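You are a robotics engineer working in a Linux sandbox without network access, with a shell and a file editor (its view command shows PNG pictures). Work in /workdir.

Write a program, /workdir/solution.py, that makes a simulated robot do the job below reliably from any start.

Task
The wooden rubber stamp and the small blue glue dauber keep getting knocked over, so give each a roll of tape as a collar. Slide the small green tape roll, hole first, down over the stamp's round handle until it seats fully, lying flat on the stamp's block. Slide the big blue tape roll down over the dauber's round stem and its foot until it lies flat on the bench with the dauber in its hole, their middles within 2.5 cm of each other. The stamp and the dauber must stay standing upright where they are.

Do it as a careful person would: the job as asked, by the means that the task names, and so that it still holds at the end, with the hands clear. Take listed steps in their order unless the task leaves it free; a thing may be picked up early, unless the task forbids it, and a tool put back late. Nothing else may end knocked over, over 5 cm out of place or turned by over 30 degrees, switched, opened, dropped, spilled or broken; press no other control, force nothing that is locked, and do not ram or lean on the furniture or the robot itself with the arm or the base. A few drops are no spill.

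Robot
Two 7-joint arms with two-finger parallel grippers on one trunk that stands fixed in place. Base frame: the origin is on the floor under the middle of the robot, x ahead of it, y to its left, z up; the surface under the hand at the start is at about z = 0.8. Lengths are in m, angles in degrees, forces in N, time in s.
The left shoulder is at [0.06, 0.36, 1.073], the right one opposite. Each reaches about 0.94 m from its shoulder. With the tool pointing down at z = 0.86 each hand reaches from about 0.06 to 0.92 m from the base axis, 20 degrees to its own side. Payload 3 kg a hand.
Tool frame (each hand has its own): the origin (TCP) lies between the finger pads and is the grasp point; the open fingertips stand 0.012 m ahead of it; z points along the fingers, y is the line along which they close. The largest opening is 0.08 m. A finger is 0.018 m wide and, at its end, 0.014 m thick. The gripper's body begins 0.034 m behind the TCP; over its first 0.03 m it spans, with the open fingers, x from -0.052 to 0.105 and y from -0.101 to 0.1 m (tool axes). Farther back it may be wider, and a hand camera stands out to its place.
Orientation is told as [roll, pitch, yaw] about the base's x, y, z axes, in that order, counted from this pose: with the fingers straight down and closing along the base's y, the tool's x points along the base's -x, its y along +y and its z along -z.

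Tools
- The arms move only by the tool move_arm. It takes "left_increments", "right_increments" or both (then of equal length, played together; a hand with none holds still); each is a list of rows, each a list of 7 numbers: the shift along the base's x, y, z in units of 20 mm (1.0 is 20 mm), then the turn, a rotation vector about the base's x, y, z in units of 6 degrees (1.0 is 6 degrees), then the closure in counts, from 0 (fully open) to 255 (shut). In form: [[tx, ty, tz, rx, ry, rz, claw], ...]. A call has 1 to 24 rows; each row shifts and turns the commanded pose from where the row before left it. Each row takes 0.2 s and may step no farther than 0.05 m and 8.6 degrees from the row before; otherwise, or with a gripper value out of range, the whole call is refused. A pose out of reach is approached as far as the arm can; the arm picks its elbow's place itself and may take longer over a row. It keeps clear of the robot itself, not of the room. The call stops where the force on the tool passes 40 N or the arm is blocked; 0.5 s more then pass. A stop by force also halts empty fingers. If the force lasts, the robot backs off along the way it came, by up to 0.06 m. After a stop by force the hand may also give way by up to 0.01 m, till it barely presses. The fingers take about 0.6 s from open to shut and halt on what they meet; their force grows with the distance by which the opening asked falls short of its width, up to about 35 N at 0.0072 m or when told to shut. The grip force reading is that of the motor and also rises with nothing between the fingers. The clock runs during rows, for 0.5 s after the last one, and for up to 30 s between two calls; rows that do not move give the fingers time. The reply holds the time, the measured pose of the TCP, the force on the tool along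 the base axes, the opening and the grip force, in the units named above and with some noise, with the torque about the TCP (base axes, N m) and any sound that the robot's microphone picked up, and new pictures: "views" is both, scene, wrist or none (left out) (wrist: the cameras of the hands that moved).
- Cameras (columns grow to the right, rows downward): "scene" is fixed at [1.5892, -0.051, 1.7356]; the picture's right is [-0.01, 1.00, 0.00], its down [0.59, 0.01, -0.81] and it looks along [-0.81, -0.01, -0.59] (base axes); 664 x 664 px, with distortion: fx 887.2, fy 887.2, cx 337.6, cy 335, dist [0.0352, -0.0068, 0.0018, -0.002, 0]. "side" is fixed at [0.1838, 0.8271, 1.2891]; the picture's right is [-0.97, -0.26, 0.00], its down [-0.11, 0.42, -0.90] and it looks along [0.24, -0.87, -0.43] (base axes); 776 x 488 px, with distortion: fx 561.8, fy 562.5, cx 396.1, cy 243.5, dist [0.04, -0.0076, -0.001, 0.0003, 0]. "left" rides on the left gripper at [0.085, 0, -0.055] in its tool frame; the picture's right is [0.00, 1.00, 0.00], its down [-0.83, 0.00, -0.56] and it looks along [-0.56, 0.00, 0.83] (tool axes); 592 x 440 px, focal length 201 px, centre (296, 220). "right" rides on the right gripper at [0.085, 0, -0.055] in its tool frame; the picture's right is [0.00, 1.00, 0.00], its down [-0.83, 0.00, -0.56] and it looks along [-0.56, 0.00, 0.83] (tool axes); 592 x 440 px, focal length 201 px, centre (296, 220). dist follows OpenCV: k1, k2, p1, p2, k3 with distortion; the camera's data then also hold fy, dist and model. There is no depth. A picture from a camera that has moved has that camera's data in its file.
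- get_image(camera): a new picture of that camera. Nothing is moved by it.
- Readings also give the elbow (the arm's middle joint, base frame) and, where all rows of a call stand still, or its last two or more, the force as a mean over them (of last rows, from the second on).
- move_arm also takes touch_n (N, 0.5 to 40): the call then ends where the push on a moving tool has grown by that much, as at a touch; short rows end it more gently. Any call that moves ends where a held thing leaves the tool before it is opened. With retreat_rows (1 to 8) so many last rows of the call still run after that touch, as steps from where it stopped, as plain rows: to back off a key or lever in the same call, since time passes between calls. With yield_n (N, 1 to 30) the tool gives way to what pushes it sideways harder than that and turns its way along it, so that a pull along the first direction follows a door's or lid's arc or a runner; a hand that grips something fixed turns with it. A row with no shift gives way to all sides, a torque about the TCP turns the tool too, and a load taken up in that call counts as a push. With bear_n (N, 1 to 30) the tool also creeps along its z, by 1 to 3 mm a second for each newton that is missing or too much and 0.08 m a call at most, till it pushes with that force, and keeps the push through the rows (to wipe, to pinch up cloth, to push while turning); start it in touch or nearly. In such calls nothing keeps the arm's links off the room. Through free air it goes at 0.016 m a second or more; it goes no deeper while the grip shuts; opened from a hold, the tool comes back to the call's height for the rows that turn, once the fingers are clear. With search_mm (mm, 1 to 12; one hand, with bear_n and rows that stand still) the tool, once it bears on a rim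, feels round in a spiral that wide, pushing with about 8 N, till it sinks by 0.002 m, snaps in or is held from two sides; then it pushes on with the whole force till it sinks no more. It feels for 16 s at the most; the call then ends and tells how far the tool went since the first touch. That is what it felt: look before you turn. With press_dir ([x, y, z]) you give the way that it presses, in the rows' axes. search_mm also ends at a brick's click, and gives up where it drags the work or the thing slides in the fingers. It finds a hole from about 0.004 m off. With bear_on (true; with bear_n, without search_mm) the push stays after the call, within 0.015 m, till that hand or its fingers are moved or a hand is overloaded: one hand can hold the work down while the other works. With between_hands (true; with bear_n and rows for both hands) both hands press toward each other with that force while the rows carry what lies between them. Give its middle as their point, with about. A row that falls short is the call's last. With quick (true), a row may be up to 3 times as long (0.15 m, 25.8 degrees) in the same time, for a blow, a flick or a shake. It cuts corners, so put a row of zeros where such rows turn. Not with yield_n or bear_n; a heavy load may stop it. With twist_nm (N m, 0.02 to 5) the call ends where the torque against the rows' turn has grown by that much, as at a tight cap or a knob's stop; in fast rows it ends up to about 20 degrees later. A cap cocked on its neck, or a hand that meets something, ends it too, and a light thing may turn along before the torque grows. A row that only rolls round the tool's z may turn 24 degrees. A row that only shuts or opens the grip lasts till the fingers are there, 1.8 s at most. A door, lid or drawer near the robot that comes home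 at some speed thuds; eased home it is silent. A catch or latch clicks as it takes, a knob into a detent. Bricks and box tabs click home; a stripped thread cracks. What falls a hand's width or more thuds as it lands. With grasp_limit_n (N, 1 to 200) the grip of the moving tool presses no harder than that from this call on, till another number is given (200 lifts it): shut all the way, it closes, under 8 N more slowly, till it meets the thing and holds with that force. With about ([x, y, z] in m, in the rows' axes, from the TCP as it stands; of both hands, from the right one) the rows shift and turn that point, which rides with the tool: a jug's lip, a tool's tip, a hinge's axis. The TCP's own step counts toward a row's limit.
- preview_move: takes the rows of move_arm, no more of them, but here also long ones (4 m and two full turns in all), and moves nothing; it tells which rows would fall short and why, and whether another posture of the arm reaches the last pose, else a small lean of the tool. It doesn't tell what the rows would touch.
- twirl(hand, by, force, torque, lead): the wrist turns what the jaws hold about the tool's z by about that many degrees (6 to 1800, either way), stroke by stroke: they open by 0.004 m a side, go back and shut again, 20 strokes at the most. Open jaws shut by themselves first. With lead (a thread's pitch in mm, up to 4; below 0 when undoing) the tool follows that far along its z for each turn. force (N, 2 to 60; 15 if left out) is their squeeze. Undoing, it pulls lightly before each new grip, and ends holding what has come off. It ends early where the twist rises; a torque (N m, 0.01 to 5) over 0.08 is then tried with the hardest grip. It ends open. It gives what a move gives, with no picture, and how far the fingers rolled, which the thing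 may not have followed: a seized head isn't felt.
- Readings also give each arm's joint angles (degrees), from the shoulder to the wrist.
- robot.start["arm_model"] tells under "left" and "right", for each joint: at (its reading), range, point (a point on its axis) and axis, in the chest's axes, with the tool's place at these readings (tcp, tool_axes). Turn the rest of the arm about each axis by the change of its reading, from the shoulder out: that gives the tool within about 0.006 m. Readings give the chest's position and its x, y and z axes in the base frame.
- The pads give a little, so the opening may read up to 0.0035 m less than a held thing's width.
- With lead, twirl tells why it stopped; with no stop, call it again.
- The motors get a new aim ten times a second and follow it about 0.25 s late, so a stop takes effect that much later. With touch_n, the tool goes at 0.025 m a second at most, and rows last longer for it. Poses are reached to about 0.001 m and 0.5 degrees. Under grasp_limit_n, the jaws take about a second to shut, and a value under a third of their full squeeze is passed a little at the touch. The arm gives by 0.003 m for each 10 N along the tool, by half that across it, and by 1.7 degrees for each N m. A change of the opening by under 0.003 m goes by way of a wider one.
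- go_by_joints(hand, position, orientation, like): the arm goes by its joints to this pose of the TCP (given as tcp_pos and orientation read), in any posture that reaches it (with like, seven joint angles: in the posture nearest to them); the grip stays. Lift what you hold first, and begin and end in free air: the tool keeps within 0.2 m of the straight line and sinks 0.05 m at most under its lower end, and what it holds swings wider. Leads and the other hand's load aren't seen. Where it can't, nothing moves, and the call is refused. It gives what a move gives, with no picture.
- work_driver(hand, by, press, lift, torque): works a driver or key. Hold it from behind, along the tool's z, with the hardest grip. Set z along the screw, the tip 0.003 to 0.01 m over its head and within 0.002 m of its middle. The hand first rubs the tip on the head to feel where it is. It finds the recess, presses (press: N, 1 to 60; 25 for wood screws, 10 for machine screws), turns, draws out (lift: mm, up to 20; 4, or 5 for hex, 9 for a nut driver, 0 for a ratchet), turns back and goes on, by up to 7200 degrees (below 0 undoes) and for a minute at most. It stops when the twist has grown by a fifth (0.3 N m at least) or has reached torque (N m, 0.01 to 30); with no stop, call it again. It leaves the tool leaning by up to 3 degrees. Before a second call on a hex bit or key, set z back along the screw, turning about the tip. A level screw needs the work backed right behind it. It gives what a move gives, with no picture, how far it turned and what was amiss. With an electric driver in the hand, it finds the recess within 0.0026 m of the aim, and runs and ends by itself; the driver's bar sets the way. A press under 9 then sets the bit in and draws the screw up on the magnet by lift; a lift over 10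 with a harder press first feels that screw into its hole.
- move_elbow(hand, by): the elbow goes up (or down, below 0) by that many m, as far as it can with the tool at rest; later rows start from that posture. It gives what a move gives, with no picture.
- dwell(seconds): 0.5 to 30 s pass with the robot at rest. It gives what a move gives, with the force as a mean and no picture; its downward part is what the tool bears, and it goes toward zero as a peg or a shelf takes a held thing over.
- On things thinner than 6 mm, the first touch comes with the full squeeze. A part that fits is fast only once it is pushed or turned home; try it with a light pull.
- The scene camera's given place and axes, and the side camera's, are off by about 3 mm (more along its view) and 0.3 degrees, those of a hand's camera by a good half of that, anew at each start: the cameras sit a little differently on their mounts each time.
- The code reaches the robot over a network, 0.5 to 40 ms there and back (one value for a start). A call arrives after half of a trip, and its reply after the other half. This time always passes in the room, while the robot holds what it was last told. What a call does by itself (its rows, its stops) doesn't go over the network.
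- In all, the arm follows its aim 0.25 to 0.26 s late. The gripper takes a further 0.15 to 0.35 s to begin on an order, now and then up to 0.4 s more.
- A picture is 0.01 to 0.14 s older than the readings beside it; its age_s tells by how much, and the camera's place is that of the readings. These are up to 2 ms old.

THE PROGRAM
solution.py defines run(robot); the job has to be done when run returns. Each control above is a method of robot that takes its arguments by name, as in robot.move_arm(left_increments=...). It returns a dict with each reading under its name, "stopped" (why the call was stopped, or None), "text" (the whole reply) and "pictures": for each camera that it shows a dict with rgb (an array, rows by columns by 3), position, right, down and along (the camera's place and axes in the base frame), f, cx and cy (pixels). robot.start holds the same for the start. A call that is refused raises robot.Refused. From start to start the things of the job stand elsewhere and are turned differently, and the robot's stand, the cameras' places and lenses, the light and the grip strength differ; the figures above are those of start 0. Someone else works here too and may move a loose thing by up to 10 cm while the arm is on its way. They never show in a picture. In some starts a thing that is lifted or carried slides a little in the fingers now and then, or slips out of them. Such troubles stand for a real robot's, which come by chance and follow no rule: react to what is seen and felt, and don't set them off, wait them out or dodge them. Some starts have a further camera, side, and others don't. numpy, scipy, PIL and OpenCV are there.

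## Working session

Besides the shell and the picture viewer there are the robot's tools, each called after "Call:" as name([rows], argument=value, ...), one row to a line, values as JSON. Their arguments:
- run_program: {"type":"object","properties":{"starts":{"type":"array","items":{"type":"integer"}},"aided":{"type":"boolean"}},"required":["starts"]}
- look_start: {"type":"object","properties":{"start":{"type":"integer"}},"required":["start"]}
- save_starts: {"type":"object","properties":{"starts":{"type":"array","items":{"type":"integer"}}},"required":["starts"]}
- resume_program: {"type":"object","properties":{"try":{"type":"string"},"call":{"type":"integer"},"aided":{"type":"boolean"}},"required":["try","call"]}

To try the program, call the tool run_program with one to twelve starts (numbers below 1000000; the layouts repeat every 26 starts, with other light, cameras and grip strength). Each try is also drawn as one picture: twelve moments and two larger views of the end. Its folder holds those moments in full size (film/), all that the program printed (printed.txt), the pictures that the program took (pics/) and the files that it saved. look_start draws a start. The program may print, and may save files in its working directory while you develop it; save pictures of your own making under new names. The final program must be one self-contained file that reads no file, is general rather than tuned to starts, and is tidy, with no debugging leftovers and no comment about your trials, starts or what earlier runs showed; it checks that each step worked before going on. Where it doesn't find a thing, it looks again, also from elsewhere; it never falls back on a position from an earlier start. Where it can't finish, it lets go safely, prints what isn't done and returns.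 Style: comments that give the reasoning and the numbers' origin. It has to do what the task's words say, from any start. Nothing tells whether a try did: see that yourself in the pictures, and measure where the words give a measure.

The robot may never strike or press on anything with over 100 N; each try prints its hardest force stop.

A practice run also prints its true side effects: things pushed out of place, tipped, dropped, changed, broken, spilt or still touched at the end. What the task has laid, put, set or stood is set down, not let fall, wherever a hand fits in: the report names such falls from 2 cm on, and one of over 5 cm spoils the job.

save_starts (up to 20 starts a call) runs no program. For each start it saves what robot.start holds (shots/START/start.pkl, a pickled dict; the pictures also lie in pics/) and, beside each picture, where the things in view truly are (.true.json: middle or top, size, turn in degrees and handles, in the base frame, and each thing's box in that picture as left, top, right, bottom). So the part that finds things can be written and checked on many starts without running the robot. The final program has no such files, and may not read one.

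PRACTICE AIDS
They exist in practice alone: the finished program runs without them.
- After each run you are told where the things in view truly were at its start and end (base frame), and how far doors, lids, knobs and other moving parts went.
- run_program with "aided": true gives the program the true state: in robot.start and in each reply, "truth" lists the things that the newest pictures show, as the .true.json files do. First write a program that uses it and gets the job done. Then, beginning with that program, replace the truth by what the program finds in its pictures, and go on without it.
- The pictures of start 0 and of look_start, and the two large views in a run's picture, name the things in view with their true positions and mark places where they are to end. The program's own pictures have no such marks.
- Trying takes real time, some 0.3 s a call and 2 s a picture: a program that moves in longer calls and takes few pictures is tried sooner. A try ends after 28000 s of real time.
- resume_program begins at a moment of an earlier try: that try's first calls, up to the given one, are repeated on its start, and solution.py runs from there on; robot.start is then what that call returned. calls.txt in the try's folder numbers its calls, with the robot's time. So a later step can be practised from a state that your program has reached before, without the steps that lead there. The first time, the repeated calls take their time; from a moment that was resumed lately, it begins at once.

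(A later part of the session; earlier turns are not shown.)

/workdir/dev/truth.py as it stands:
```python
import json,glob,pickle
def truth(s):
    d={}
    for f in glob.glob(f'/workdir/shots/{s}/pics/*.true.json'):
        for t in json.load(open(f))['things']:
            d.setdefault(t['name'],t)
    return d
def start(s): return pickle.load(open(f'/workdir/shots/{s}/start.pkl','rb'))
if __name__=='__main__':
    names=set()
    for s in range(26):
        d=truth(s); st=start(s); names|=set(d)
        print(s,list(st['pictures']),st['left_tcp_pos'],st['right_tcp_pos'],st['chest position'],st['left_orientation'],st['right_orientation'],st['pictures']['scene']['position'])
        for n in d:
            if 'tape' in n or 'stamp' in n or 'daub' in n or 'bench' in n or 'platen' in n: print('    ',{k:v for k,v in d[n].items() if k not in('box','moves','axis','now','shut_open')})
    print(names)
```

View /workdir/dev/ma.jpg

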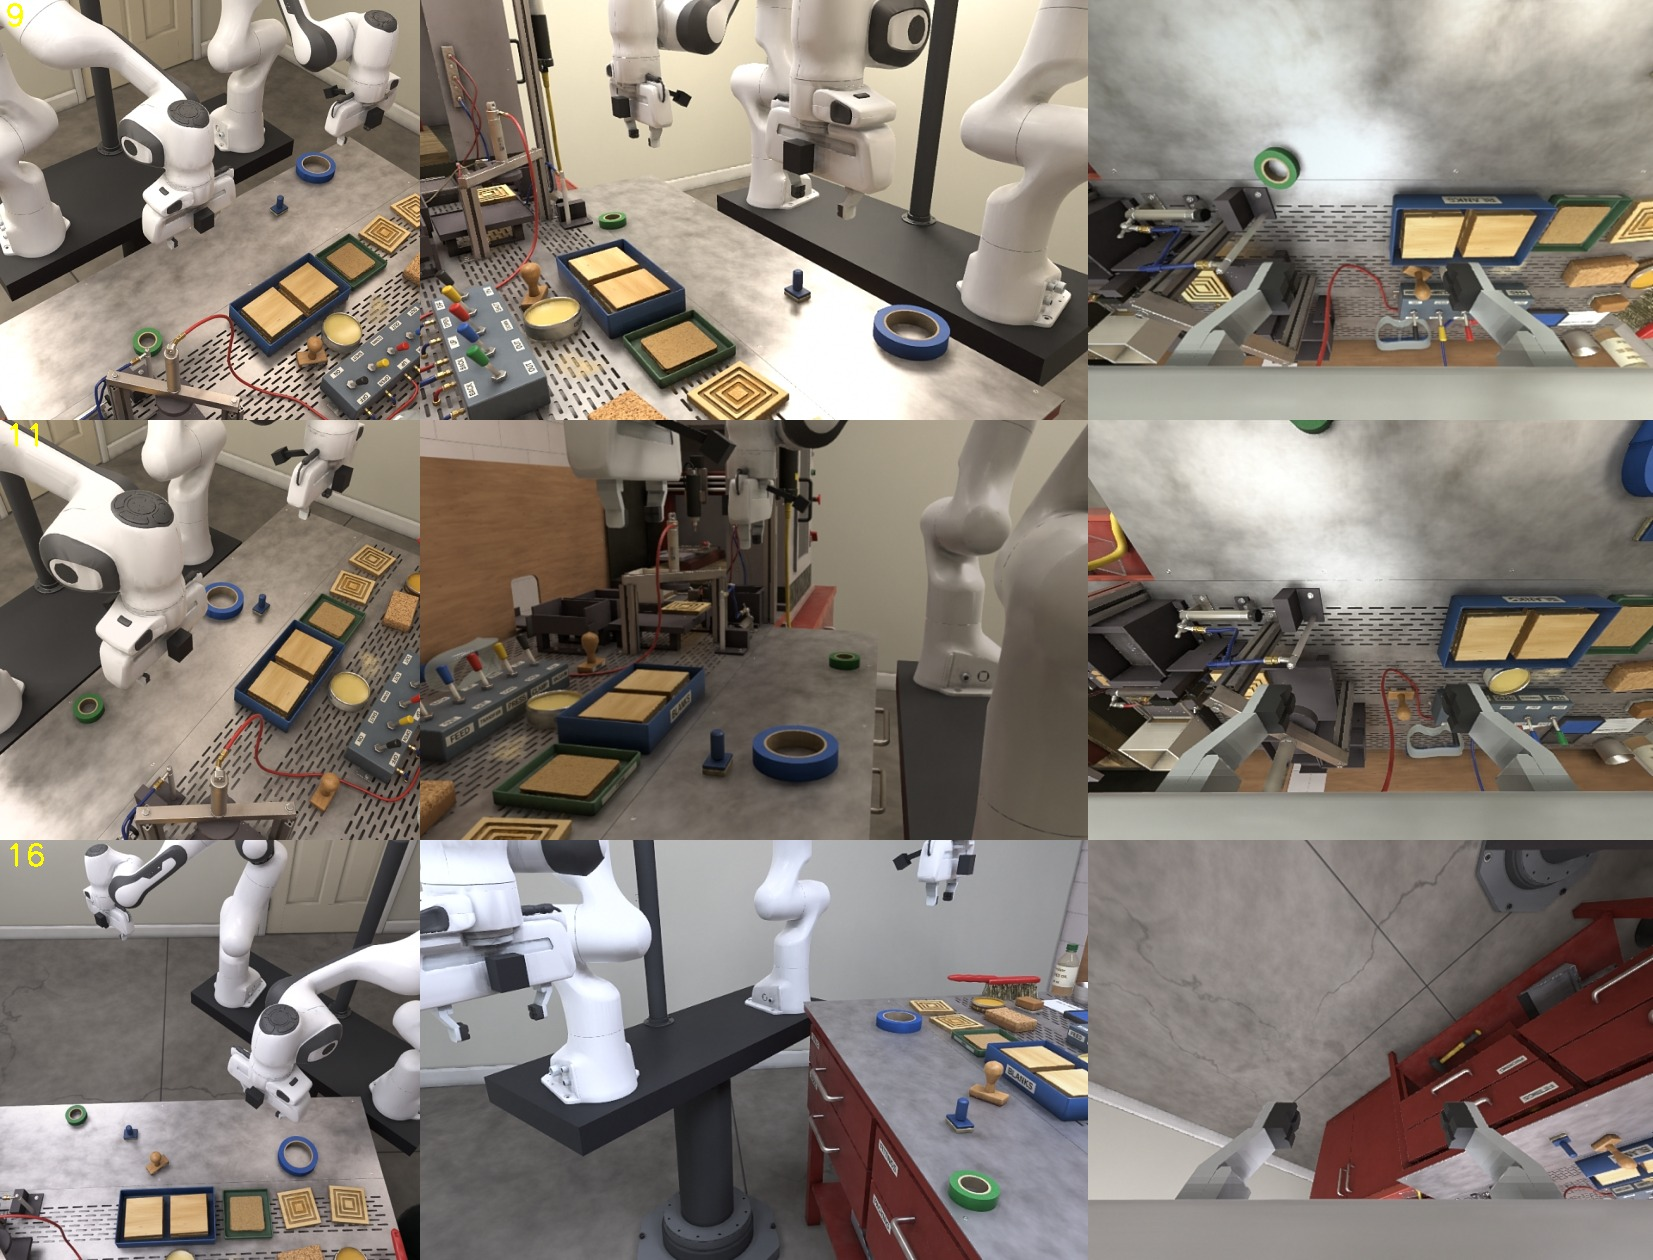

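View /workdir/dev/mb.jpg

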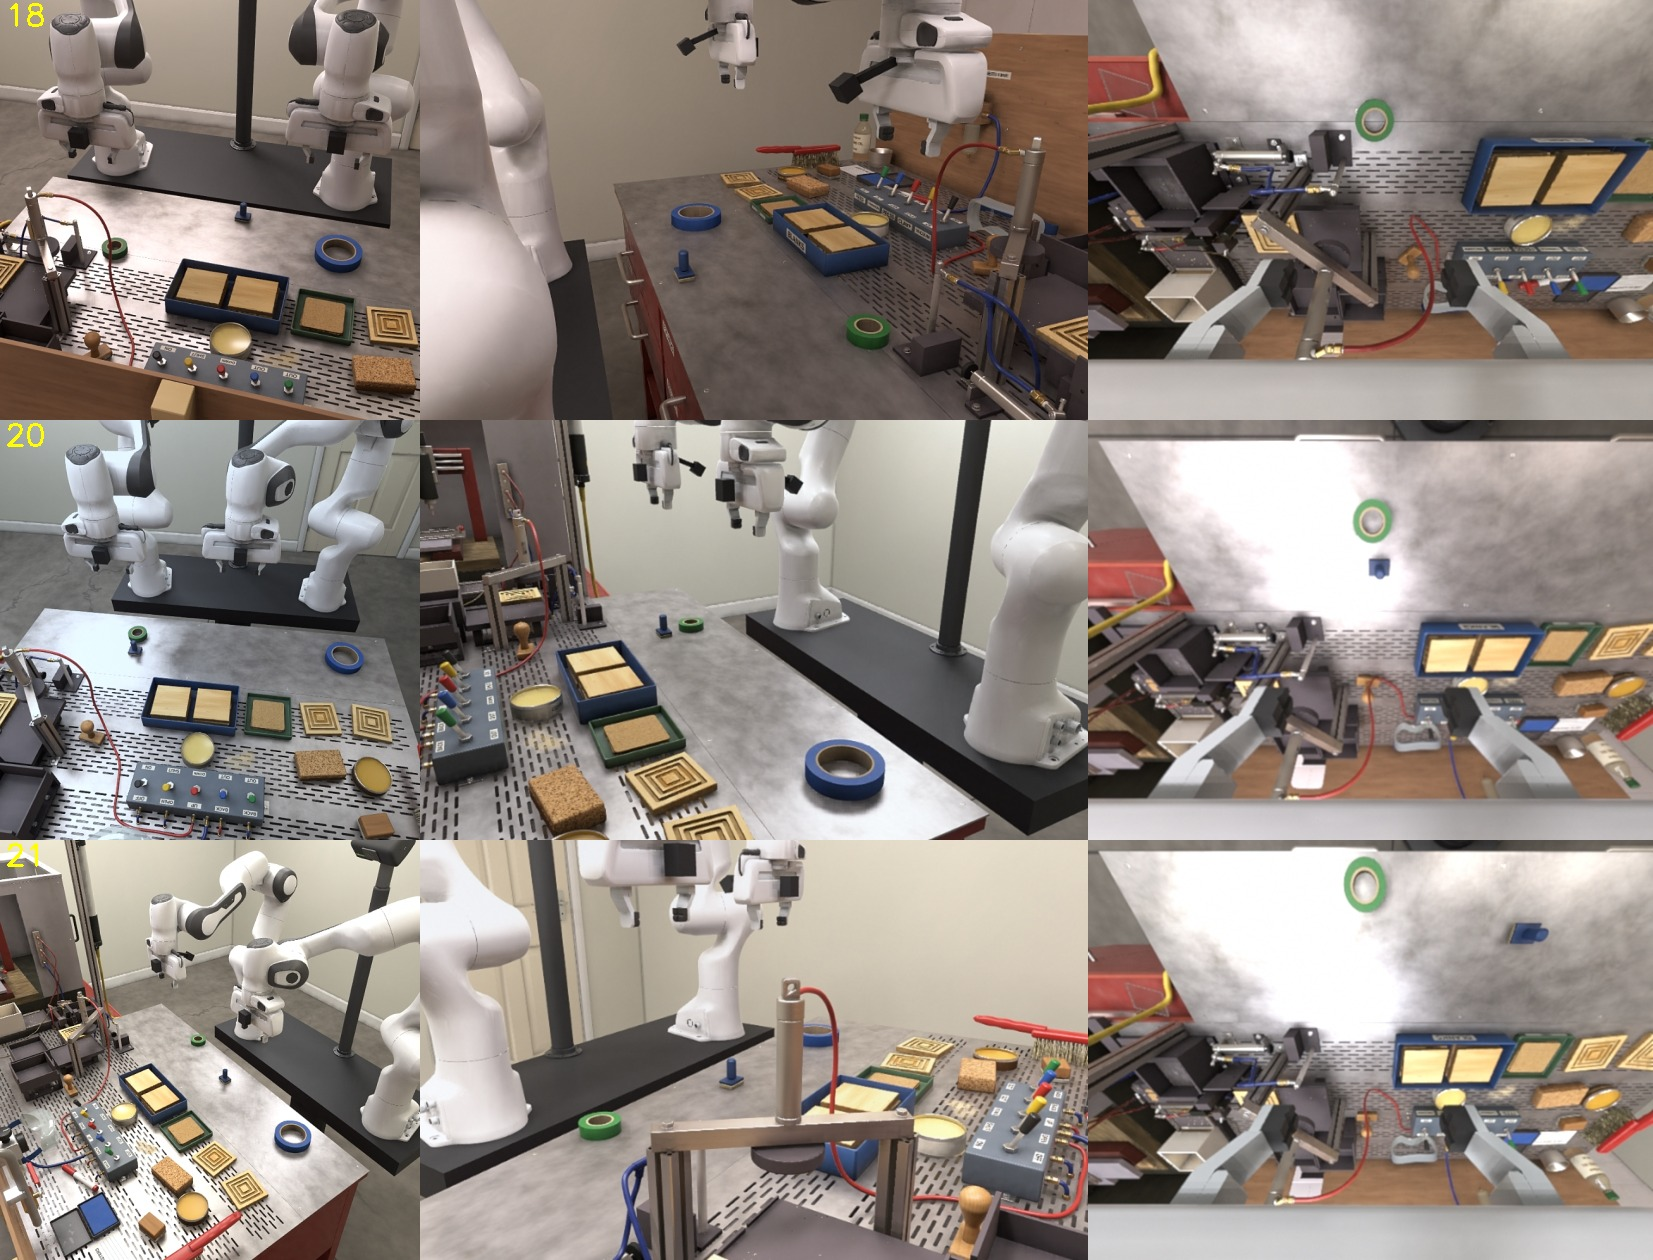

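```bash
cd /workdir; cat > dev/cam.py <<'E'
import numpy as np,cv2
from truth import *
def project(c,P):
    d=np.asarray(P,float)-np.asarray(c['position'])
    z=d@np.asarray(c['along']); x=d@np.asarray(c['right'])/z; y=d@np.asarray(c['down'])/z
    if c.get('dist') is not None:
        k1,k2,p1,p2,k3=c['dist']; r2=x*x+y*y; g=1+r2*(k1+r2*(k2+r2*k3))
        x,y=x*g+2*p1*x*y+p2*(r2+2*x*x), y*g+p1*(r2+2*y*y)+2*p2*x*y
    return np.stack([c['cx']+c['f']*x,c['cy']+c.get('fy',c['f'])*y],-1),z
def crop(c,P,half,out=300):
    uv,z=project(c,P); h=half*c['f']/z
    s=out/(2*h)
    M=np.array([[s,0,out/2-s*uv[0]],[0,s,out/2-s*uv[1]]])
    return cv2.warpAffine(c['rgb'],M,(out,out),flags=cv2.INTER_CUBIC),M
E
cat > dev/z1.py <<'E'
from cam import *
for s in range(26):
    st=start(s); print(s,[(k,c['rgb'].shape[:2],c['f'],c.get('model'),None if 'dist' not in c else c['dist'][0]) for k,c in st['pictures'].items()]) if s<6 else 0
rows=[]
for name,half in (('rubber stamp',.055),('insulating tape',.045),('blue glue dauber',.04),('masking tape',.07)):
    L=[]
    for s in range(26):
        st=start(s); d=truth(s)
        if name not in d: continue
        for k,c in st['pictures'].items():
            uv,z=project(c,d[name]['centre'])
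            if z>0 and 20<uv[0]<c['rgb'].shape[1]-20 and 20<uv[1]<c['rgb'].shape[0]-20: L.append((-c['f']/z,s,k,crop(c,d[name]['centre'],half,260)[0]))
    L.sort(key=lambda a:a[0]); print([a[:3] for a in L[:7]])
    rows.append(np.hstack([a[3] for a in L[:7]]))
cv2.imwrite('/workdir/dev/z.jpg',np.vstack(rows)[...,::-1])
E
python3 dev/z1.py
```

```text
0 [('scene', (664, 664), 887.2, 'radial', np.float64(0.0352)), ('right', (440, 592), 201.3, None, None), ('left', (440, 592), 201.3, None, None), ('side', (488, 776), 561.8, 'radial', np.float64(0.04))]
1 [('scene', (664, 664), 743.3, 'radial', np.float64(0.0352)), ('right', (440, 592), 201.3, None, None), ('left', (440, 592), 201.3, None, None), ('side', (488, 776), 651.2, 'radial', np.float64(0.04))]
2 [('scene', (664, 664), 667.3, 'radial', np.float64(0.0352)), ('right', (440, 592), 201.3, None, None), ('left', (440, 592), 201.3, None, None), ('side', (488, 776), 651.2, 'radial', np.float64(0.04))]
3 [('scene', (664, 664), 795.8, 'radial', np.float64(0.0352)), ('right', (440, 592), 201.3, None, None), ('left', (440, 592), 201.3, None, None), ('side', (488, 776), 651.2, 'radial', np.float64(0.04))]
4 [('scene', (664, 664), 583.7, 'radial', np.float64(0.0352)), ('right', (440, 592), 201.3, None, None), ('left', (440, 592), 201.3, None, None), ('side', (488, 776), 651.2, 'radial', np.float64(0.04))]
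5 [('scene', (664, 664), 681.3, 'radial', np.float64(0.0352)), ('right', (440, 592), 201.3, None, None), ('left', (440, 592), 201.3, None, None), ('side', (488, 776), 620.7, 'radial', np.float64(0.04))]
[(np.float64(-1134.7351634074396), 21, 'side'), (np.float64(-1038.6248231463244), 3, 'scene'), (np.float64(-986.7097117948766), 1, 'scene'), (np.float64(-940.1415403878424), 2, 'side'), (np.float64(-924.1106485133796), 4, 'side'), (np.float64(-915.6468495210052), 22, 'side'), (np.float64(-915.339584998067), 24, 'scene')]
[(np.float64(-1124.5510998464445), 3, 'scene'), (np.float64(-1053.8638009857189), 2, 'side'), (np.float64(-977.2648604625007), 14, 'side'), (np.float64(-971.3705747170661), 24, 'scene'), (np.float64(-970.7343532659489), 5, 'side'), (np.float64(-948.018872320058), 7, 'scene'), (np.float64(-923.4117972918823), 13, 'side')]
[(np.float64(-912.9022044261122), 11, 'side'), (np.float64(-904.3539462474624), 14, 'side'), (np.float64(-903.0919931765181), 8, 'right'), (np.float64(-893.7984903996581), 9, 'left'), (np.float64(-885.6122565145982), 3, 'side'), (np.float64(-873.3948522842978), 2, 'scene'), (np.float64(-873.0438537344052), 5, 'right')]
[(np.float64(-987.1520931212359), 8, 'side'), (np.float64(-958.7937902966328), 3, 'side'), (np.float64(-930.6451778235886), 2, 'scene'), (np.float64(-921.4116252489878), 19, 'side'), (np.float64(-903.6319036568536), 25, 'side'), (np.float64(-885.8193783044138), 1, 'left'), (np.float64(-881.9292560013918), 11, 'side')]
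```

View /workdir/dev/z.jpg

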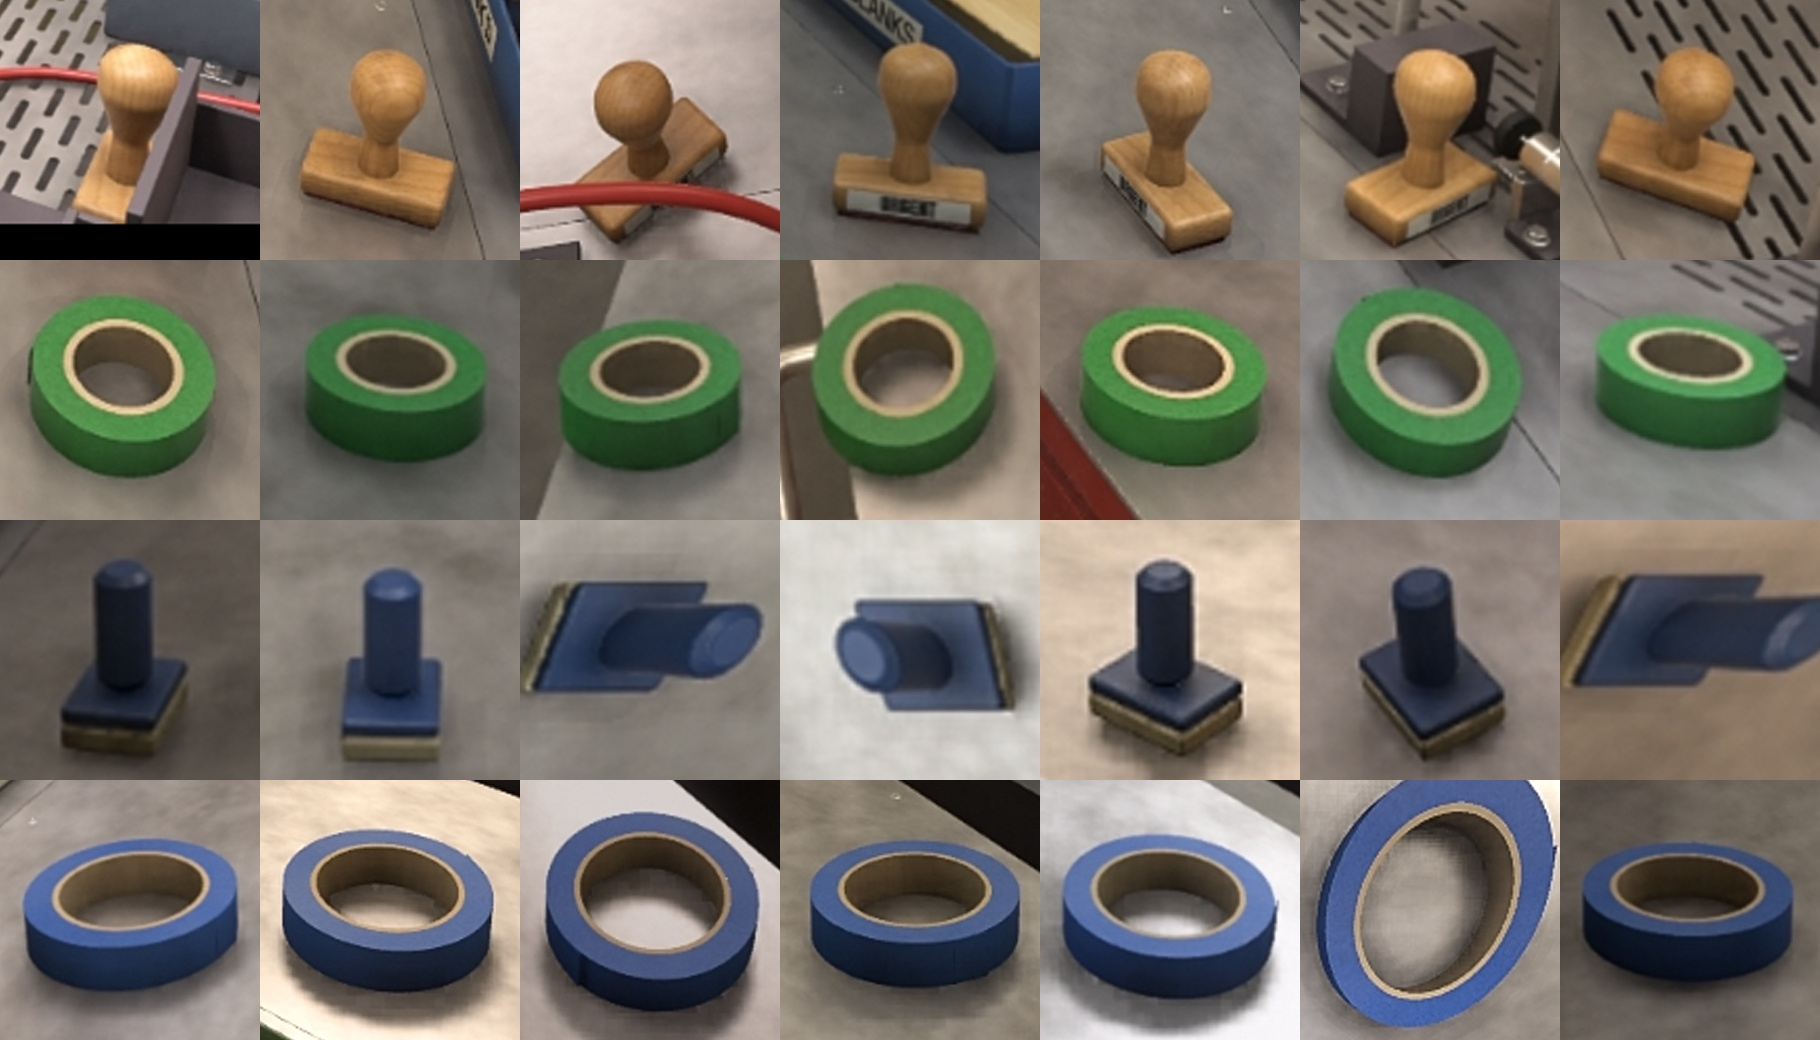

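```bash
cd /workdir; cat > dev/explore_base.py <<'E'
import numpy as np, pickle
from scipy.spatial.transform import Rotation as Rot
class H:
    def __init__(s,robot): s.r=robot; s.last=robot.start; s.claw={'left':0,'right':0}; s.pics=[]
    def pose(s,h): return np.array(s.last[h+'_tcp_pos']),Rot.from_euler('xyz',s.last[h+'_orientation'],degrees=True)
    def go(s,h,p,yaw=0,pitch=0,roll=0,claw=None,step=0.04,**k):
        p0,R0=s.pose(h); R=Rot.from_euler('xyz',[roll,pitch,yaw],degrees=True)
        if claw is not None: s.claw[h]=claw
        d=np.array(p)-p0; w=(R*R0.inv()).as_rotvec(degrees=True)
        n=int(max(1,np.ceil(np.linalg.norm(d)/step),np.ceil(np.linalg.norm(w)/8)))
        row=[*map(float,d/n/0.02),*map(float,w/n/6),s.claw[h]]
        while n>0:
            s.last=s.r.move_arm(**{h+'_increments':[row]*min(n,24)},**k); n-=24
            if s.last['stopped']: break
        L=s.last
        print('go',h,np.round(p,4),(roll,pitch,yaw),'->',L['t'],L[h+'_tcp_pos'],L[h+'_orientation'],L[h+'_force'],L[h+'_opening'],L[h+'_grip_force'],L[h+'_joint angles'],L['stopped'])
        return L
    def pic(s,c,tag):
        r=s.r.get_image(camera=c); s.pics.append((tag,c,r['pictures'][c],{k:v for k,v in {**s.last,**r}.items() if k!='pictures'})); return r
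    def save(s): pickle.dump(s.pics,open('pics.pkl','wb'))
E
cat dev/explore_base.py > solution.py; cat >> solution.py <<'E'
def run(robot):
    h=H(robot)
    G=np.array([0.427,-0.185]); S=np.array([0.538,-0.122]); B=np.array([0.393,0.294]); D=np.array([0.498,0.135])
    print([a for a in dir(robot) if not a.startswith('_')])
    try:
        r=h.go('left',[*B,0.95]); print(r.keys()); print(r['text']); r=h.pic('left','B'); print(r.keys()); print(r['text'])
        h.go('left',[*B,0.87]); h.pic('left','B')
        h.go('left',[*B,0.89],60); h.pic('left','B')
        h.go('left',[*D,0.95]); h.pic('left','D')
        h.go('left',[*D,0.87]); h.pic('left','D')
        h.go('left',[*D,0.835]); h.pic('left','D')
        h.go('left',[*D,0.87],-60); h.pic('left','D')
        h.go('left',[*D,1.0]); h.go('left',[0.45,0.4,1.1])
        h.go('right',[*S,1.0]); h.pic('right','S')
        for yaw in (0,-60,-29,61):
            h.go('right',[*S,0.92],yaw); h.pic('right','S')
        h.go('right',[*S,0.86],61); h.pic('right','S')
        h.go('right',[*S,0.95],0)
        for yaw in (0,-60,60):
            h.go('right',[*G,0.92],yaw); h.pic('right','G')
        h.go('right',[*G,0.86],0); h.pic('right','G')
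        h.go('right',[*G,0.822],0); h.pic('right','G')
        h.go('right',[*G,0.822],0); 
        h.go('right',[*G,0.822],0,claw=255); h.pic('right','Gc')
        h.go('right',[*G,0.96],0); h.pic('right','Gh')
        h.go('right',[*S,0.96],0); h.pic('right','GS')
        h.go('right',[*S,0.91],0); h.pic('right','GS')
        h.go('right',[*S,0.91],0); h.pic('side','GS')
        r=h.go('right',[*S,0.86],0,step=0.005,touch_n=3); print(r['text']); h.pic('right','GS'); h.pic('side','GS')
        if not r['stopped']:
            r=h.go('right',[*S,0.835],0,step=0.003,touch_n=3); print(r['text']); h.pic('right','GS'); h.pic('side','GS')
        p,_=h.pose('right')
        r=h.go('right',p,claw=0); print(r['text']); h.pic('right','GSo'); h.pic('side','GSo')
        h.go('right',[*S,0.92],0); h.pic('right','GSo')
        h.go('right',[*S,1.2],0)
        print(robot.preview_move(right_increments=[[20,0,-15,0,0,0,0]]))
        for p,yaw in (([0.6,-0.343,1.2],0),([0.75,-0.343,1.2],0),([0.8,-0.2,1.2],0),([0.7,-0.15,1.2],-45),([0.7,-0.1,1.05],-60),([0.72,-0.08,0.98],-90),([0.6,-0.15,0.98],-45),([0.5,-0.3,0.98],0),([0.48,-0.45,0.98],0),([0.45,-0.5,0.98],-30)):
            h.go('right',p,yaw); h.pic('right','P')
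    finally: h.save()
E
```

```text
(no output)
```

Call:
run_program(starts=[2], aided=true)

```text
start 2: the program ran to its end; ended at 70 s after 83 calls; force stops 0; side effects: none; picture: runs/003_start2/film.png
truly, at the start (base frame, m): insulating tape middle [0.427, -0.185, 0.809], turned -172.0 degrees; rubber stamp middle [0.538, -0.122, 0.839], turned -29.0 degrees; masking tape middle [0.393, 0.294, 0.812], turned 99.0 degrees; steel bench top top [0.738, 0.025, 0.8], turned -90.0 degrees; blue glue dauber middle [0.498, 0.135, 0.826], turned -90.0 degrees; cork pad middle [0.665, 0.249, 0.811], turned -90.0 degrees; cork pad middle [0.666, 0.247, 0.808], turned -93.0 degrees; cork pad middle [0.665, 0.25, 0.805], turned -88.0 degrees; green cork tray middle [0.665, 0.249, 0.809], turned -90.0 degrees; grooved pine coaster middle [0.655, 0.389, 0.806], turned -82.0 degrees; pine blank middle [0.672, -0.019, 0.834], turned -88.0 degrees; pine blank middle [0.671, -0.019, 0.822], turned -88.0 degrees; press platen middle [0.751, -0.343, 0.946], slid to -0.0 (shut 0.0, open 0.07); pine blank middle [0.669, 0.096, 0.834], turned -89.0 degrees; pine blank middle [0.672, -0.019, 0.81], turned -90.0 degrees; pine blank middle [0.67, 0.098, 0.822], turned -91.0 degrees
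truly, at the end (base frame, m): insulating tape middle [0.538, -0.123, 0.826], turned -166.0 degrees; rubber stamp middle [0.538, -0.123, 0.839], turned -29.0 degrees; masking tape middle [0.434, 0.368, 0.812], turned 96.0 degrees; steel bench top top [0.738, 0.025, 0.8], turned -90.0 degrees; clamp pad middle [0.627, -0.434, 0.83], slid to -0.0 (shut 0.0, open 0.03); clear acrylic offcut middle [0.544, -0.704, 0.755], turned -108.0 degrees; black suction head middle [0.753, -0.595, 0.885], turned -90.0 degrees; short grey plastic strip middle [0.62, -0.718, 0.808], turned -90.0 degrees; press platen middle [0.751, -0.343, 0.946], slid to -0.0 (shut 0.0, open 0.07); grooved pine coaster middle [0.769, -0.465, 0.864], turned -90.0 degrees; grey plastic plate middle [0.656, -0.72, 0.807], turned -90.0 degrees; transfer pusher middle [0.781, -0.569, 0.873], slid to -0.0 (shut 0.0, open 0.122); grooved pine coaster middle [0.655, 0.389, 0.806], turned -82.0 degrees; long grey plastic bar middle [0.62, -0.781, 0.809], turned -90.0 degrees; grooved pine coaster middle [0.65, 0.524, 0.806], turned -96.0 degrees; fittings drawer middle [0.456, -0.257, 0.675], slid to 0.0 (shut 0.0, open 0.34)
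truly, parts that move: press platen slides from 0 (shut) to 70 (open) mm: -0 at the start, -0 to -0 on the way, -0 at the end; tools drawer slides from 0 (shut) to 340 (open) mm: 0 at the start, 0 to 0 on the way, 0 at the end; stock drawer slides from 0 (shut) to 340 (open) mm: 0 at the start, 0 to 0 on the way, 0 at the end; fittings drawer slides from 0 (shut) to 340 (open) mm: 0 at the start, 0 to 0 on the way, 0 at the end; clamp pad slides from 0 (shut) to 30 (open) mm: -0 at the start, -0 to -0 on the way, -0 at the end; packing drawer slides from 0 (shut) to 340 (open) mm: 0 at the start, 0 to 0 on the way, 0 at the end; transfer pusher slides from 0 (shut) to 122 (open) mm: -0 at the start, -0 to -0 on the way, -0 at the end; black vacuum lever turns from -25 (shut) to 25 (open) degrees: -25 at the start, -25 to -25 on the way, -25 at the end
0.0, 'tilt': 0, 'foot_top_z': [0.8, 0.818]}, {'name': 'pine blank', 'centre': [0.672, -0.019, 0.834], 'size': [0.095, 0.095, 0.012], 'yaw': -88.0, 'tilt': 0, 'foot_top_z': [0.828, 0.84]}, {'name': 'pine blank', 'centre': [0.671, -0.019, 0.822], 'size': [0.095, 0.095, 0.012], 'yaw': -88.0, 'tilt': 0, 'foot_top_z': [0.816, 0.828]}, {'name': 'pine blank', 'centre': [0.672, -0.019, 0.81], 'size': [0.095, 0.095, 0.012], 'yaw': -90.0, 'tilt': 0, 'foot_top_z': [0.804, 0.816]}, {'name': 'tools drawer', 'centre': [0.457, 0.307, 0.675], 'handles': [[0.286, 0.307, 0.691]], 'moves': 'slides', 'axis': [-1.0, 0.0, 0.0], 'now': 0.0, 'shut_open': [0.0, 0.34]}, {'name': 'blue parts box', 'centre': [0.67, 0.039, 0.822], 'size': [0.25, 0.135, 0.045], 'yaw': -90.0, 'tilt': 0, 'foot_top_z': [0.8, 0.845]}], 'pictures': {}}
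go right [ 0.6   -0.343  1.2  ] (0, 0, 0) -> 55.1 [0.6015, -0.3472, 1.1989] [0.0, -0.1, -0.3] [0.4, 0.1, -0.4] 0.0802 0.1 [11.6, -4.0, -9.9, 104.3, -0.7, 79.5, 2.2] None
go right [ 0.75  -0.343  1.2  ] (0, 0, 0) -> 56.8 [0.7505, -0.3403, 1.2017] [-0.2, -0.1, 0.2] [0.0, 0.0, 0.2] 0.0802 0.1 [8.0, 28.4, -9.8, 59.9, 4.5, 91.9, -0.6] None
go right [ 0.8 -0.2  1.2] (0, 0, 0) -> 58.1 [0.7791, -0.2573, 1.1985] [-0.2, -0.2, 0.2] [0.1, -0.2, 1.5] 0.0802 0.0 [10.3, 49.1, -7.3, 24.7, 5.5, 106.2, 6.8] None
go right [ 0.7  -0.15  1.2 ] (0, 0, -45) -> 60.0 [0.6984, -0.1507, 1.2025] [0.0, -0.2, -45.3] [0.3, -1.1, -0.8] 0.0802 0.1 [23.4, 22.9, -7.2, 68.0, 2.7, 89.1, 62.1] None
go right [ 0.7  -0.1   1.05] (0, 0, -60) -> 61.6 [0.6993, -0.0994, 1.049] [0.1, 0.1, -59.8] [0.1, 0.5, -0.3] 0.0802 0.1 [27.8, 26.7, -7.1, 84.9, 3.6, 68.7, 79.9] None
go right [ 0.72 -0.08  0.98] (0, 0, -90) -> 62.9 [0.718, -0.0798, 0.9798] [-0.2, 0.2, -90.3] [0.6, 0.1, -0.2] 0.0802 0.0 [31.3, 35.1, -10.8, 82.1, 7.2, 63.6, 109.5] None
go right [ 0.6  -0.15  0.98] (0, 0, -45) -> 64.7 [0.601, -0.1507, 0.9794] [0.2, 0.0, -44.6] [0.3, -0.2, -0.1] 0.0802 0.0 [26.9, 11.3, -6.0, 118.3, 1.7, 50.3, 64.5] None
go right [ 0.5  -0.3   0.98] (0, 0, 0) -> 67.2 [0.5018, -0.2994, 0.982] [0.0, -0.2, -0.3] [-0.1, -0.1, -0.4] 0.0802 0.0 [19.2, -10.4, -11.5, 144.6, -2.9, 45.5, 10.2] None
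go right [ 0.48 -0.45  0.98] (0, 0, 0) -> 68.5 [0.4769, -0.4515, 0.979] [0.2, 0.0, 0.1] [0.8, 0.6, -0.7] 0.0802 0.1 [12.0, -14.2, -24.8, 147.9, -8.0, 45.5, -6.6] None
go right [ 0.45 -0.5   0.98] (0, 0, -30) -> 69.9 [0.4526, -0.4994, 0.9796] [-0.1, 0.1, -29.9] [-0.6, -0.2, 0.0] 0.0802 0.0 [4.0, -16.1, -23.9, 149.6, -9.1, 45.7, 17.3] None
```

```bash
cd /workdir/runs/003_start2; ls . film pics | head -100 | tr '\n' ' '; cut -c1-330 printed.txt | grep -v "^left_\|^chest\|^right_" | head -70; head -5 calls.txt
```

```text
.: calls.txt film film.png pics pics.pkl printed.txt solution.py  film: 00_0s.png 01_7s.png 02_13s.png 03_20s.png 04_25s.png 05_31s.png 06_42s.png 07_49s.png 08_55s.png 09_62s.png 10_67s.png 11_70s.png  pics: 000_left.json 000_left.png 000_right.json 000_right.png 000_scene.json 000_scene.png 000_side.json 000_side.png 002_left.json 002_left.png 004_left.json 004_left.png 006_left.json 006_left.png 009_left.json 009_left.png 011_left.json 011_left.png 013_left.json 013_left.png 015_left.json 015_left.png 020_right.json 020_right.png 022_right.json 022_right.png 025_right.json 025_right.png 027_right.json 027_right.png 029_right.json 029_right.png 032_right.json 032_right.png 035_right.json 035_right.png 038_right.json 038_right.png 040_right.json 040_right.png 043_right.json 043_right.png 045_right.json 045_right.png 048_right.json 048_right.png 050_right.json 050_right.png 053_right.json 053_right.png 055_right.json 055_right.png 057_side.json 057_side.png 059_right.json 059_right.png 060_side.json 060_side.png 063_right.json 063_right.png 064_side.json 064_side.png 066_right.json 066_right.png 067_side.json 067_side.png 069_right.json 069_right.png 074_right.json 074_right.png 076_right.json 076_right.png 078_right.json 078_right.png 080_right.json 080_right.png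 ['Refused', 'start']
go left [0.393 0.294 0.95 ] (0, 0, 0) -> 1.6 [0.3931, 0.2923, 0.9492] [0.0, -0.1, 0.0] [0.7, 0.2, 1.0] 0.0801 0.1 [5.5, -25.5, 6.8, 164.7, 4.5, 40.6, 8.2] None
dict_keys(['stopped', 'text', 't', 'left_tcp_pos', 'left_orientation', 'left_force', 'left_ft_torque', 'left_opening', 'left_grip_force', 'left_joint angles', 'left_elbow', 'right_tcp_pos', 'right_orientation', 'right_force', 'right_ft_torque', 'right_opening', 'right_grip_force', 'right_joint angles', 'right_elbow', "left joint
t: 1.6
left joints allow a turn about the tool's z of: [260.0, -150.0]
dict_keys(['stopped', 'text', 'taken', 'truth', 'pictures'])
taken
go left [0.393 0.294 0.87 ] (0, 0, 0) -> 2.5 [0.3924, 0.2941, 0.8709] [0.0, 0.0, 0.0] [-0.2, -0.1, 0.6] 0.0801 0.0 [4.5, -10.3, 7.6, 167.1, 3.5, 23.2, 8.8] None
go left [0.393 0.294 0.89 ] (0, 0, 60) -> 4.7 [0.3939, 0.296, 0.8907] [0.0, -0.2, 60.3] [-0.1, 0.4, 0.5] 0.0801 0.1 [-3.7, -15.0, 16.9, 166.8, 8.9, 27.9, 65.0] None
go left [0.498 0.135 0.95 ] (0, 0, 0) -> 6.8 [0.4977, 0.1338, 0.9486] [0.1, 0.2, -0.5] [0.3, -0.4, 0.4] 0.0801 0.2 [6.1, 1.1, 21.2, 137.2, -0.6, 42.0, 27.3] None
go left [0.498 0.135 0.87 ] (0, 0, 0) -> 7.7 [0.4977, 0.1353, 0.8713] [0.1, 0.1, 0.1] [-0.4, -0.6, 1.4] 0.0801 0.1 [7.0, 11.4, 19.4, 138.9, -7.5, 30.7, 32.6] None
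go left [0.498 0.135 0.835] (0, 0, 0) -> 8.5 [0.4981, 0.1345, 0.8349] [0.0, 0.1, 0.1] [0.2, 0.2, 1.4] 0.0801 0.0 [8.5, 16.9, 17.3, 138.5, -11.4, 25.8, 35.5] None
go left [0.498 0.135 0.87 ] (0, 0, -60) -> 10.6 [0.499, 0.1367, 0.8689] [-0.2, -0.2, -60.3] [-0.3, 0.3, 0.3] 0.0801 0.1 [-3.3, 12.7, 29.0, 138.9, -11.7, 30.5, -25.1] None
go left [0.498 0.135 1.   ] (0, 0, 0) -> 12.8 [0.4983, 0.1354, 1.0011] [0.1, 0.1, 0.4] [-0.2, 0.2, -0.1] 0.0801 0.0 [-1.6, -4.8, 28.6, 134.6, 3.0, 49.8, 25.3] None
go left [0.45 0.4  1.1 ] (0, 0, 0) -> 15.1 [0.4498, 0.4004, 1.1012] [0.0, 0.0, 0.2] [0.5, -0.4, -0.6] 0.0801 0.0 [-13.1, -29.1, 6.5, 142.9, 3.5, 66.0, -8.7] None
go right [ 0.538 -0.122  1.   ] (0, 0, 0) -> 16.4 [0.5373, -0.1219, 1.0009] [0.0, 0.1, 0.0] [-0.9, 0.0, 0.8] 0.0799 0.0 [20.8, 2.4, 5.8, 126.6, -0.3, 51.1, 26.8] None
go right [ 0.538 -0.122  0.92 ] (0, 0, 0) -> 17.5 [0.5383, -0.1225, 0.9188] [0.0, 0.0, 0.0] [0.2, 0.1, -0.7] 0.0799 0.1 [20.7, 10.4, 5.7, 130.1, -1.6, 39.6, 27.6] None
go right [ 0.538 -0.122  0.92 ] (0, 0, -60) -> 19.7 [0.5388, -0.1214, 0.9198] [0.0, -0.1, -60.1] [0.6, 0.3, -0.9] 0.0799 0.1 [26.3, 10.3, 0.2, 129.9, -0.2, 39.7, 86.7] None
go right [ 0.538 -0.122  0.92 ] (0, 0, -29) -> 21.1 [0.5382, -0.1213, 0.92] [0.1, 0.0, -28.7] [0.3, 0.0, 0.7] 0.0799 0.1 [23.2, 10.2, 3.3, 130.1, -0.9, 39.6, 55.8] None
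go right [ 0.538 -0.122  0.92 ] (0, 0, 61) -> 24.1 [0.5374, -0.1233, 0.9208] [-0.3, 0.1, 60.8] [0.2, -0.3, 0.1] 0.0799 0.0 [14.7, 10.1, 11.7, 130.3, -3.7, 39.8, -31.8] None
go right [ 0.538 -0.122  0.86 ] (0, 0, 61) -> 25.2 [0.5398, -0.1221, 0.8591] [0.3, 0.1, 60.8] [-0.4, -0.4, -0.7] 0.0799 0.0 [15.2, 18.1, 10.8, 130.3, -5.9, 32.3, -30.4] None
go right [ 0.538 -0.122  0.95 ] (0, 0, 0) -> 27.4 [0.5369, -0.1224, 0.9523] [0.2, -0.3, -0.3] [0.7, 0.5, -0.1] 0.0799 0.0 [21.2, 6.5, 5.3, 129.5, -0.8, 43.7, 27.4] None
go right [ 0.427 -0.185  0.92 ] (0, 0, 0) -> 28.7 [0.4274, -0.1859, 0.9186] [-0.4, 0.0, 0.5] [-0.6, -0.2, -0.6] 0.0799 0.0 [20.5, -8.4, 5.1, 154.3, 0.7, 34.3, 24.5] None
go right [ 0.427 -0.185  0.92 ] (0, 0, -60) -> 30.8 [0.4266, -0.1837, 0.9199] [0.2, 0.1, -60.3] [0.4, 0.4, -0.1] 0.0799 0.0 [14.9, -8.8, 11.2, 154.4, 3.3, 34.0, 83.6] None
go right [ 0.427 -0.185  0.92 ] (0, 0, 60) -> 34.6 [0.4258, -0.185, 0.9206] [-0.3, 0.1, 60.2] [0.1, 0.1, -0.3] 0.0799 0.0 [25.2, -8.9, 0.5, 154.6, -0.4, 34.2, -34.2] None
go right [ 0.427 -0.185  0.86 ] (0, 0, 0) -> 36.7 [0.4277, -0.185, 0.8595] [0.3, -0.2, -0.1] [0.4, -0.6, 0.6] 0.0799 0.3 [21.6, 1.6, 3.8, 155.3, 0.2, 22.9, 25.4] None
go right [ 0.427 -0.185  0.822] (0, 0, 0) -> 37.5 [0.427, -0.1854, 0.8232] [-0.1, 0.1, 0.1] [-0.4, -0.7, 0.9] 0.0799 0.0 [21.7, 8.4, 3.4, 154.5, -1.9, 17.2, 26.7] None
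go right [ 0.427 -0.185  0.822] (0, 0, 0) -> 38.4 [0.427, -0.185, 0.8217] [-0.1, 0.1, 0.1] [-0.2, -0.5, -0.2] 0.0799 0.0 [21.8, 8.7, 3.3, 154.5, -2.0, 16.9, 26.9] None
go right [ 0.427 -0.185  0.822] (0, 0, 0) -> 39.7 [0.4261, -0.1846, 0.8217] [-0.1, 0.1, 0.1] [-0.2, 0.6, -0.3] 0.0606 32.3 [21.8, 8.7, 3.4, 154.6, -1.9, 16.9, 27.0] None
go right [ 0.427 -0.185  0.96 ] (0, 0, 0) -> 41.0 [0.4255, -0.1851, 0.9606] [0.0, -0.1, -0.4] [0.1, 0.2, -1.2] 0.0606 32.4 [24.9, -14.7, 0.7, 153.0, 0.2, 41.6, 25.9] None
go right [ 0.538 -0.122  0.96 ] (0, 0, 0) -> 42.4 [0.539, -0.1195, 0.9597] [0.2, -0.1, 0.1] [-0.2, 0.2, 0.3] 0.0594 28.8 [25.0, 6.3, 1.7, 128.4, 0.0, 45.1, 26.5] None
go right [ 0.538 -0.122  0.91 ] (0, 0, 0) -> 43.3 [0.5388, -0.1228, 0.9095] [0.2, -0.1, 0.1] [-0.6, 0.0, -0.3] 0.0594 28.9 [24.7, 11.4, 1.6, 130.4, -0.2, 38.1, 26.4] None
go right [ 0.538 -0.122  0.91 ] (0, 0, 0) -> 44.2 [0.5385, -0.1224, 0.91] [-0.2, 0.3, 0.1] [0.4, 0.8, -0.1] 0.0594 28.2 [24.8, 11.4, 1.6, 130.0, -0.6, 38.9, 26.7] None
go right [ 0.538 -0.122  0.86 ] (0, 0, 0) -> 47.0 [0.5377, -0.1229, 0.86] [0.2, 0.0, 0.0] [0.0, -0.1, -0.4] 0.0594 28.2 [24.7, 17.3, 1.7, 131.0, -0.6, 31.6, 26.7] None
t: 47.0
right joints allow a turn about the tool's z of: [130.0, -270.0]
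go right [ 0.538 -0.122  0.835] (0, 0, 0) -> 49.1 [0.5378, -0.1229, 0.8436] [0.0, -0.3, 0.0] [0.1, -0.2, -0.3] 0.0594 28.4 [24.9, 19.5, 1.4, 130.9, -1.1, 29.3, 27.2] stopped in row 8 (right hand): the force on the tool changed by as much as was asked; the commanded pose now lies on the row's line, as far along as the tool got
t: 49.1
right joints allow a turn about the tool's z of: [130.0, -270.0]
stopped in row 8 (right hand): the force on the tool changed by as much as was asked; the commanded pose now lies on the row's line, as far along as the tool got
go right [ 0.5378 -0.1229  0.8436] (0, 0, 0) -> 50.4 [0.5373, -0.122, 0.8448] [-0.4, 0.0, 0.0] [-0.2, 0.0, 0.4] 0.0802 0.0 [25.2, 19.4, 1.3, 130.7, -1.5, 30.1, 27.7] None
t: 50.4
right joints allow a turn about the tool's z of: [130.0, -270.0]
go right [ 0.538 -0.122  0.92 ] (0, 0, 0) -> 51.4 [0.5375, -0.1224, 0.9205] [0.3, 0.2, 0.0] [0.1, -0.4, -0.2] 0.0802 0.1 [24.4, 10.0, 2.0, 130.2, 0.0, 39.8, 26.4] None
go right [ 0.538 -0.122  1.2  ] (0, 0, 0) -> 53.4 [0.5383, -0.1213, 1.1985] [0.2, 0.2, 0.0] [0.5, -0.7, -0.8] 0.0802 0.0 [23.4, -5.1, 2.9, 105.7, 0.5, 79.5, 26.2] None
{'stopped': None, 'text': 'right hand would fall short: row 1 (row 1: the arm is stretched; short by 0.147 m and 0.0 degrees; no clear posture reaches the last pose from here)', 'right hand would fall short': 'row 1 (row 1: the arm is stretched; short by 0.147 m and 0.0 degrees; no clear posture reaches the last pose from here)'
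go right [ 0.6   -0.343  1.2  ] (0, 0, 0) -> 55.1 [0.6015, -0.3472, 1.1989] [0.0, -0.1, -0.3] [0.4, 0.1, -0.4] 0.0802 0.1 [11.6, -4.0, -9.9, 104.3, -0.7, 79.5, 2.2] None
go right [ 0.75  -0.343  1.2  ] (0, 0, 0) -> 56.8 [0.7505, -0.3403, 1.2017] [-0.2, -0.1, 0.2] [0.0, 0.0, 0.2] 0.0802 0.1 [8.0, 28.4, -9.8, 59.9, 4.5, 91.9, -0.6] None
go right [ 0.8 -0.2  1.2] (0, 0, 0) -> 58.1 [0.7791, -0.2573, 1.1985] [-0.2, -0.2, 0.2] [0.1, -0.2, 1.5] 0.0802 0.0 [10.3, 49.1, -7.3, 24.7, 5.5, 106.2, 6.8] None
go right [ 0.7  -0.15  1.2 ] (0, 0, -45) -> 60.0 [0.6984, -0.1507, 1.2025] [0.0, -0.2, -45.3] [0.3, -1.1, -0.8] 0.0802 0.1 [23.4, 22.9, -7.2, 68.0, 2.7, 89.1, 62.1] None
go right [ 0.7  -0.1   1.05] (0, 0, -60) -> 61.6 [0.6993, -0.0994, 1.049] [0.1, 0.1, -59.8] [0.1, 0.5, -0.3] 0.0802 0.1 [27.8, 26.7, -7.1, 84.9, 3.6, 68.7, 79.9] None
go right [ 0.72 -0.08  0.98] (0, 0, -90) -> 62.9 [0.718, -0.0798, 0.9798] [-0.2, 0.2, -90.3] [0.6, 0.1, -0.2] 0.0802 0.0 [31.3, 35.1, -10.8, 82.1, 7.2, 63.6, 109.5] None
go right [ 0.6  -0.15  0.98] (0, 0, -45) -> 64.7 [0.601, -0.1507, 0.9794] [0.2, 0.0, -44.6] [0.3, -0.2, -0.1] 0.0802 0.0 [26.9, 11.3, -6.0, 118.3, 1.7, 50.3, 64.5] None
go right [ 0.5  -0.3   0.98] (0, 0, 0) -> 67.2 [0.5018, -0.2994, 0.982] [0.0, -0.2, -0.3] [-0.1, -0.1, -0.4] 0.0802 0.0 [19.2, -10.4, -11.5, 144.6, -2.9, 45.5, 10.2] None
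go right [ 0.48 -0.45  0.98] (0, 0, 0) -> 68.5 [0.4769, -0.4515, 0.979] [0.2, 0.0, 0.1] [0.8, 0.6, -0.7] 0.0802 0.1 [12.0, -14.2, -24.8, 147.9, -8.0, 45.5, -6.6] None
go right [ 0.45 -0.5   0.98] (0, 0, -30) -> 69.9 [0.4526, -0.4994, 0.9796] [-0.1, 0.1, -29.9] [-0.6, -0.2, 0.0] 0.0802 0.0 [4.0, -16.1, -23.9, 149.6, -9.1, 45.7, 17.3] None
1 1.6 s move_arm
2 1.6 s get_image
3 2.5 s move_arm
4 2.5 s get_image
5 4.7 s move_arm
```

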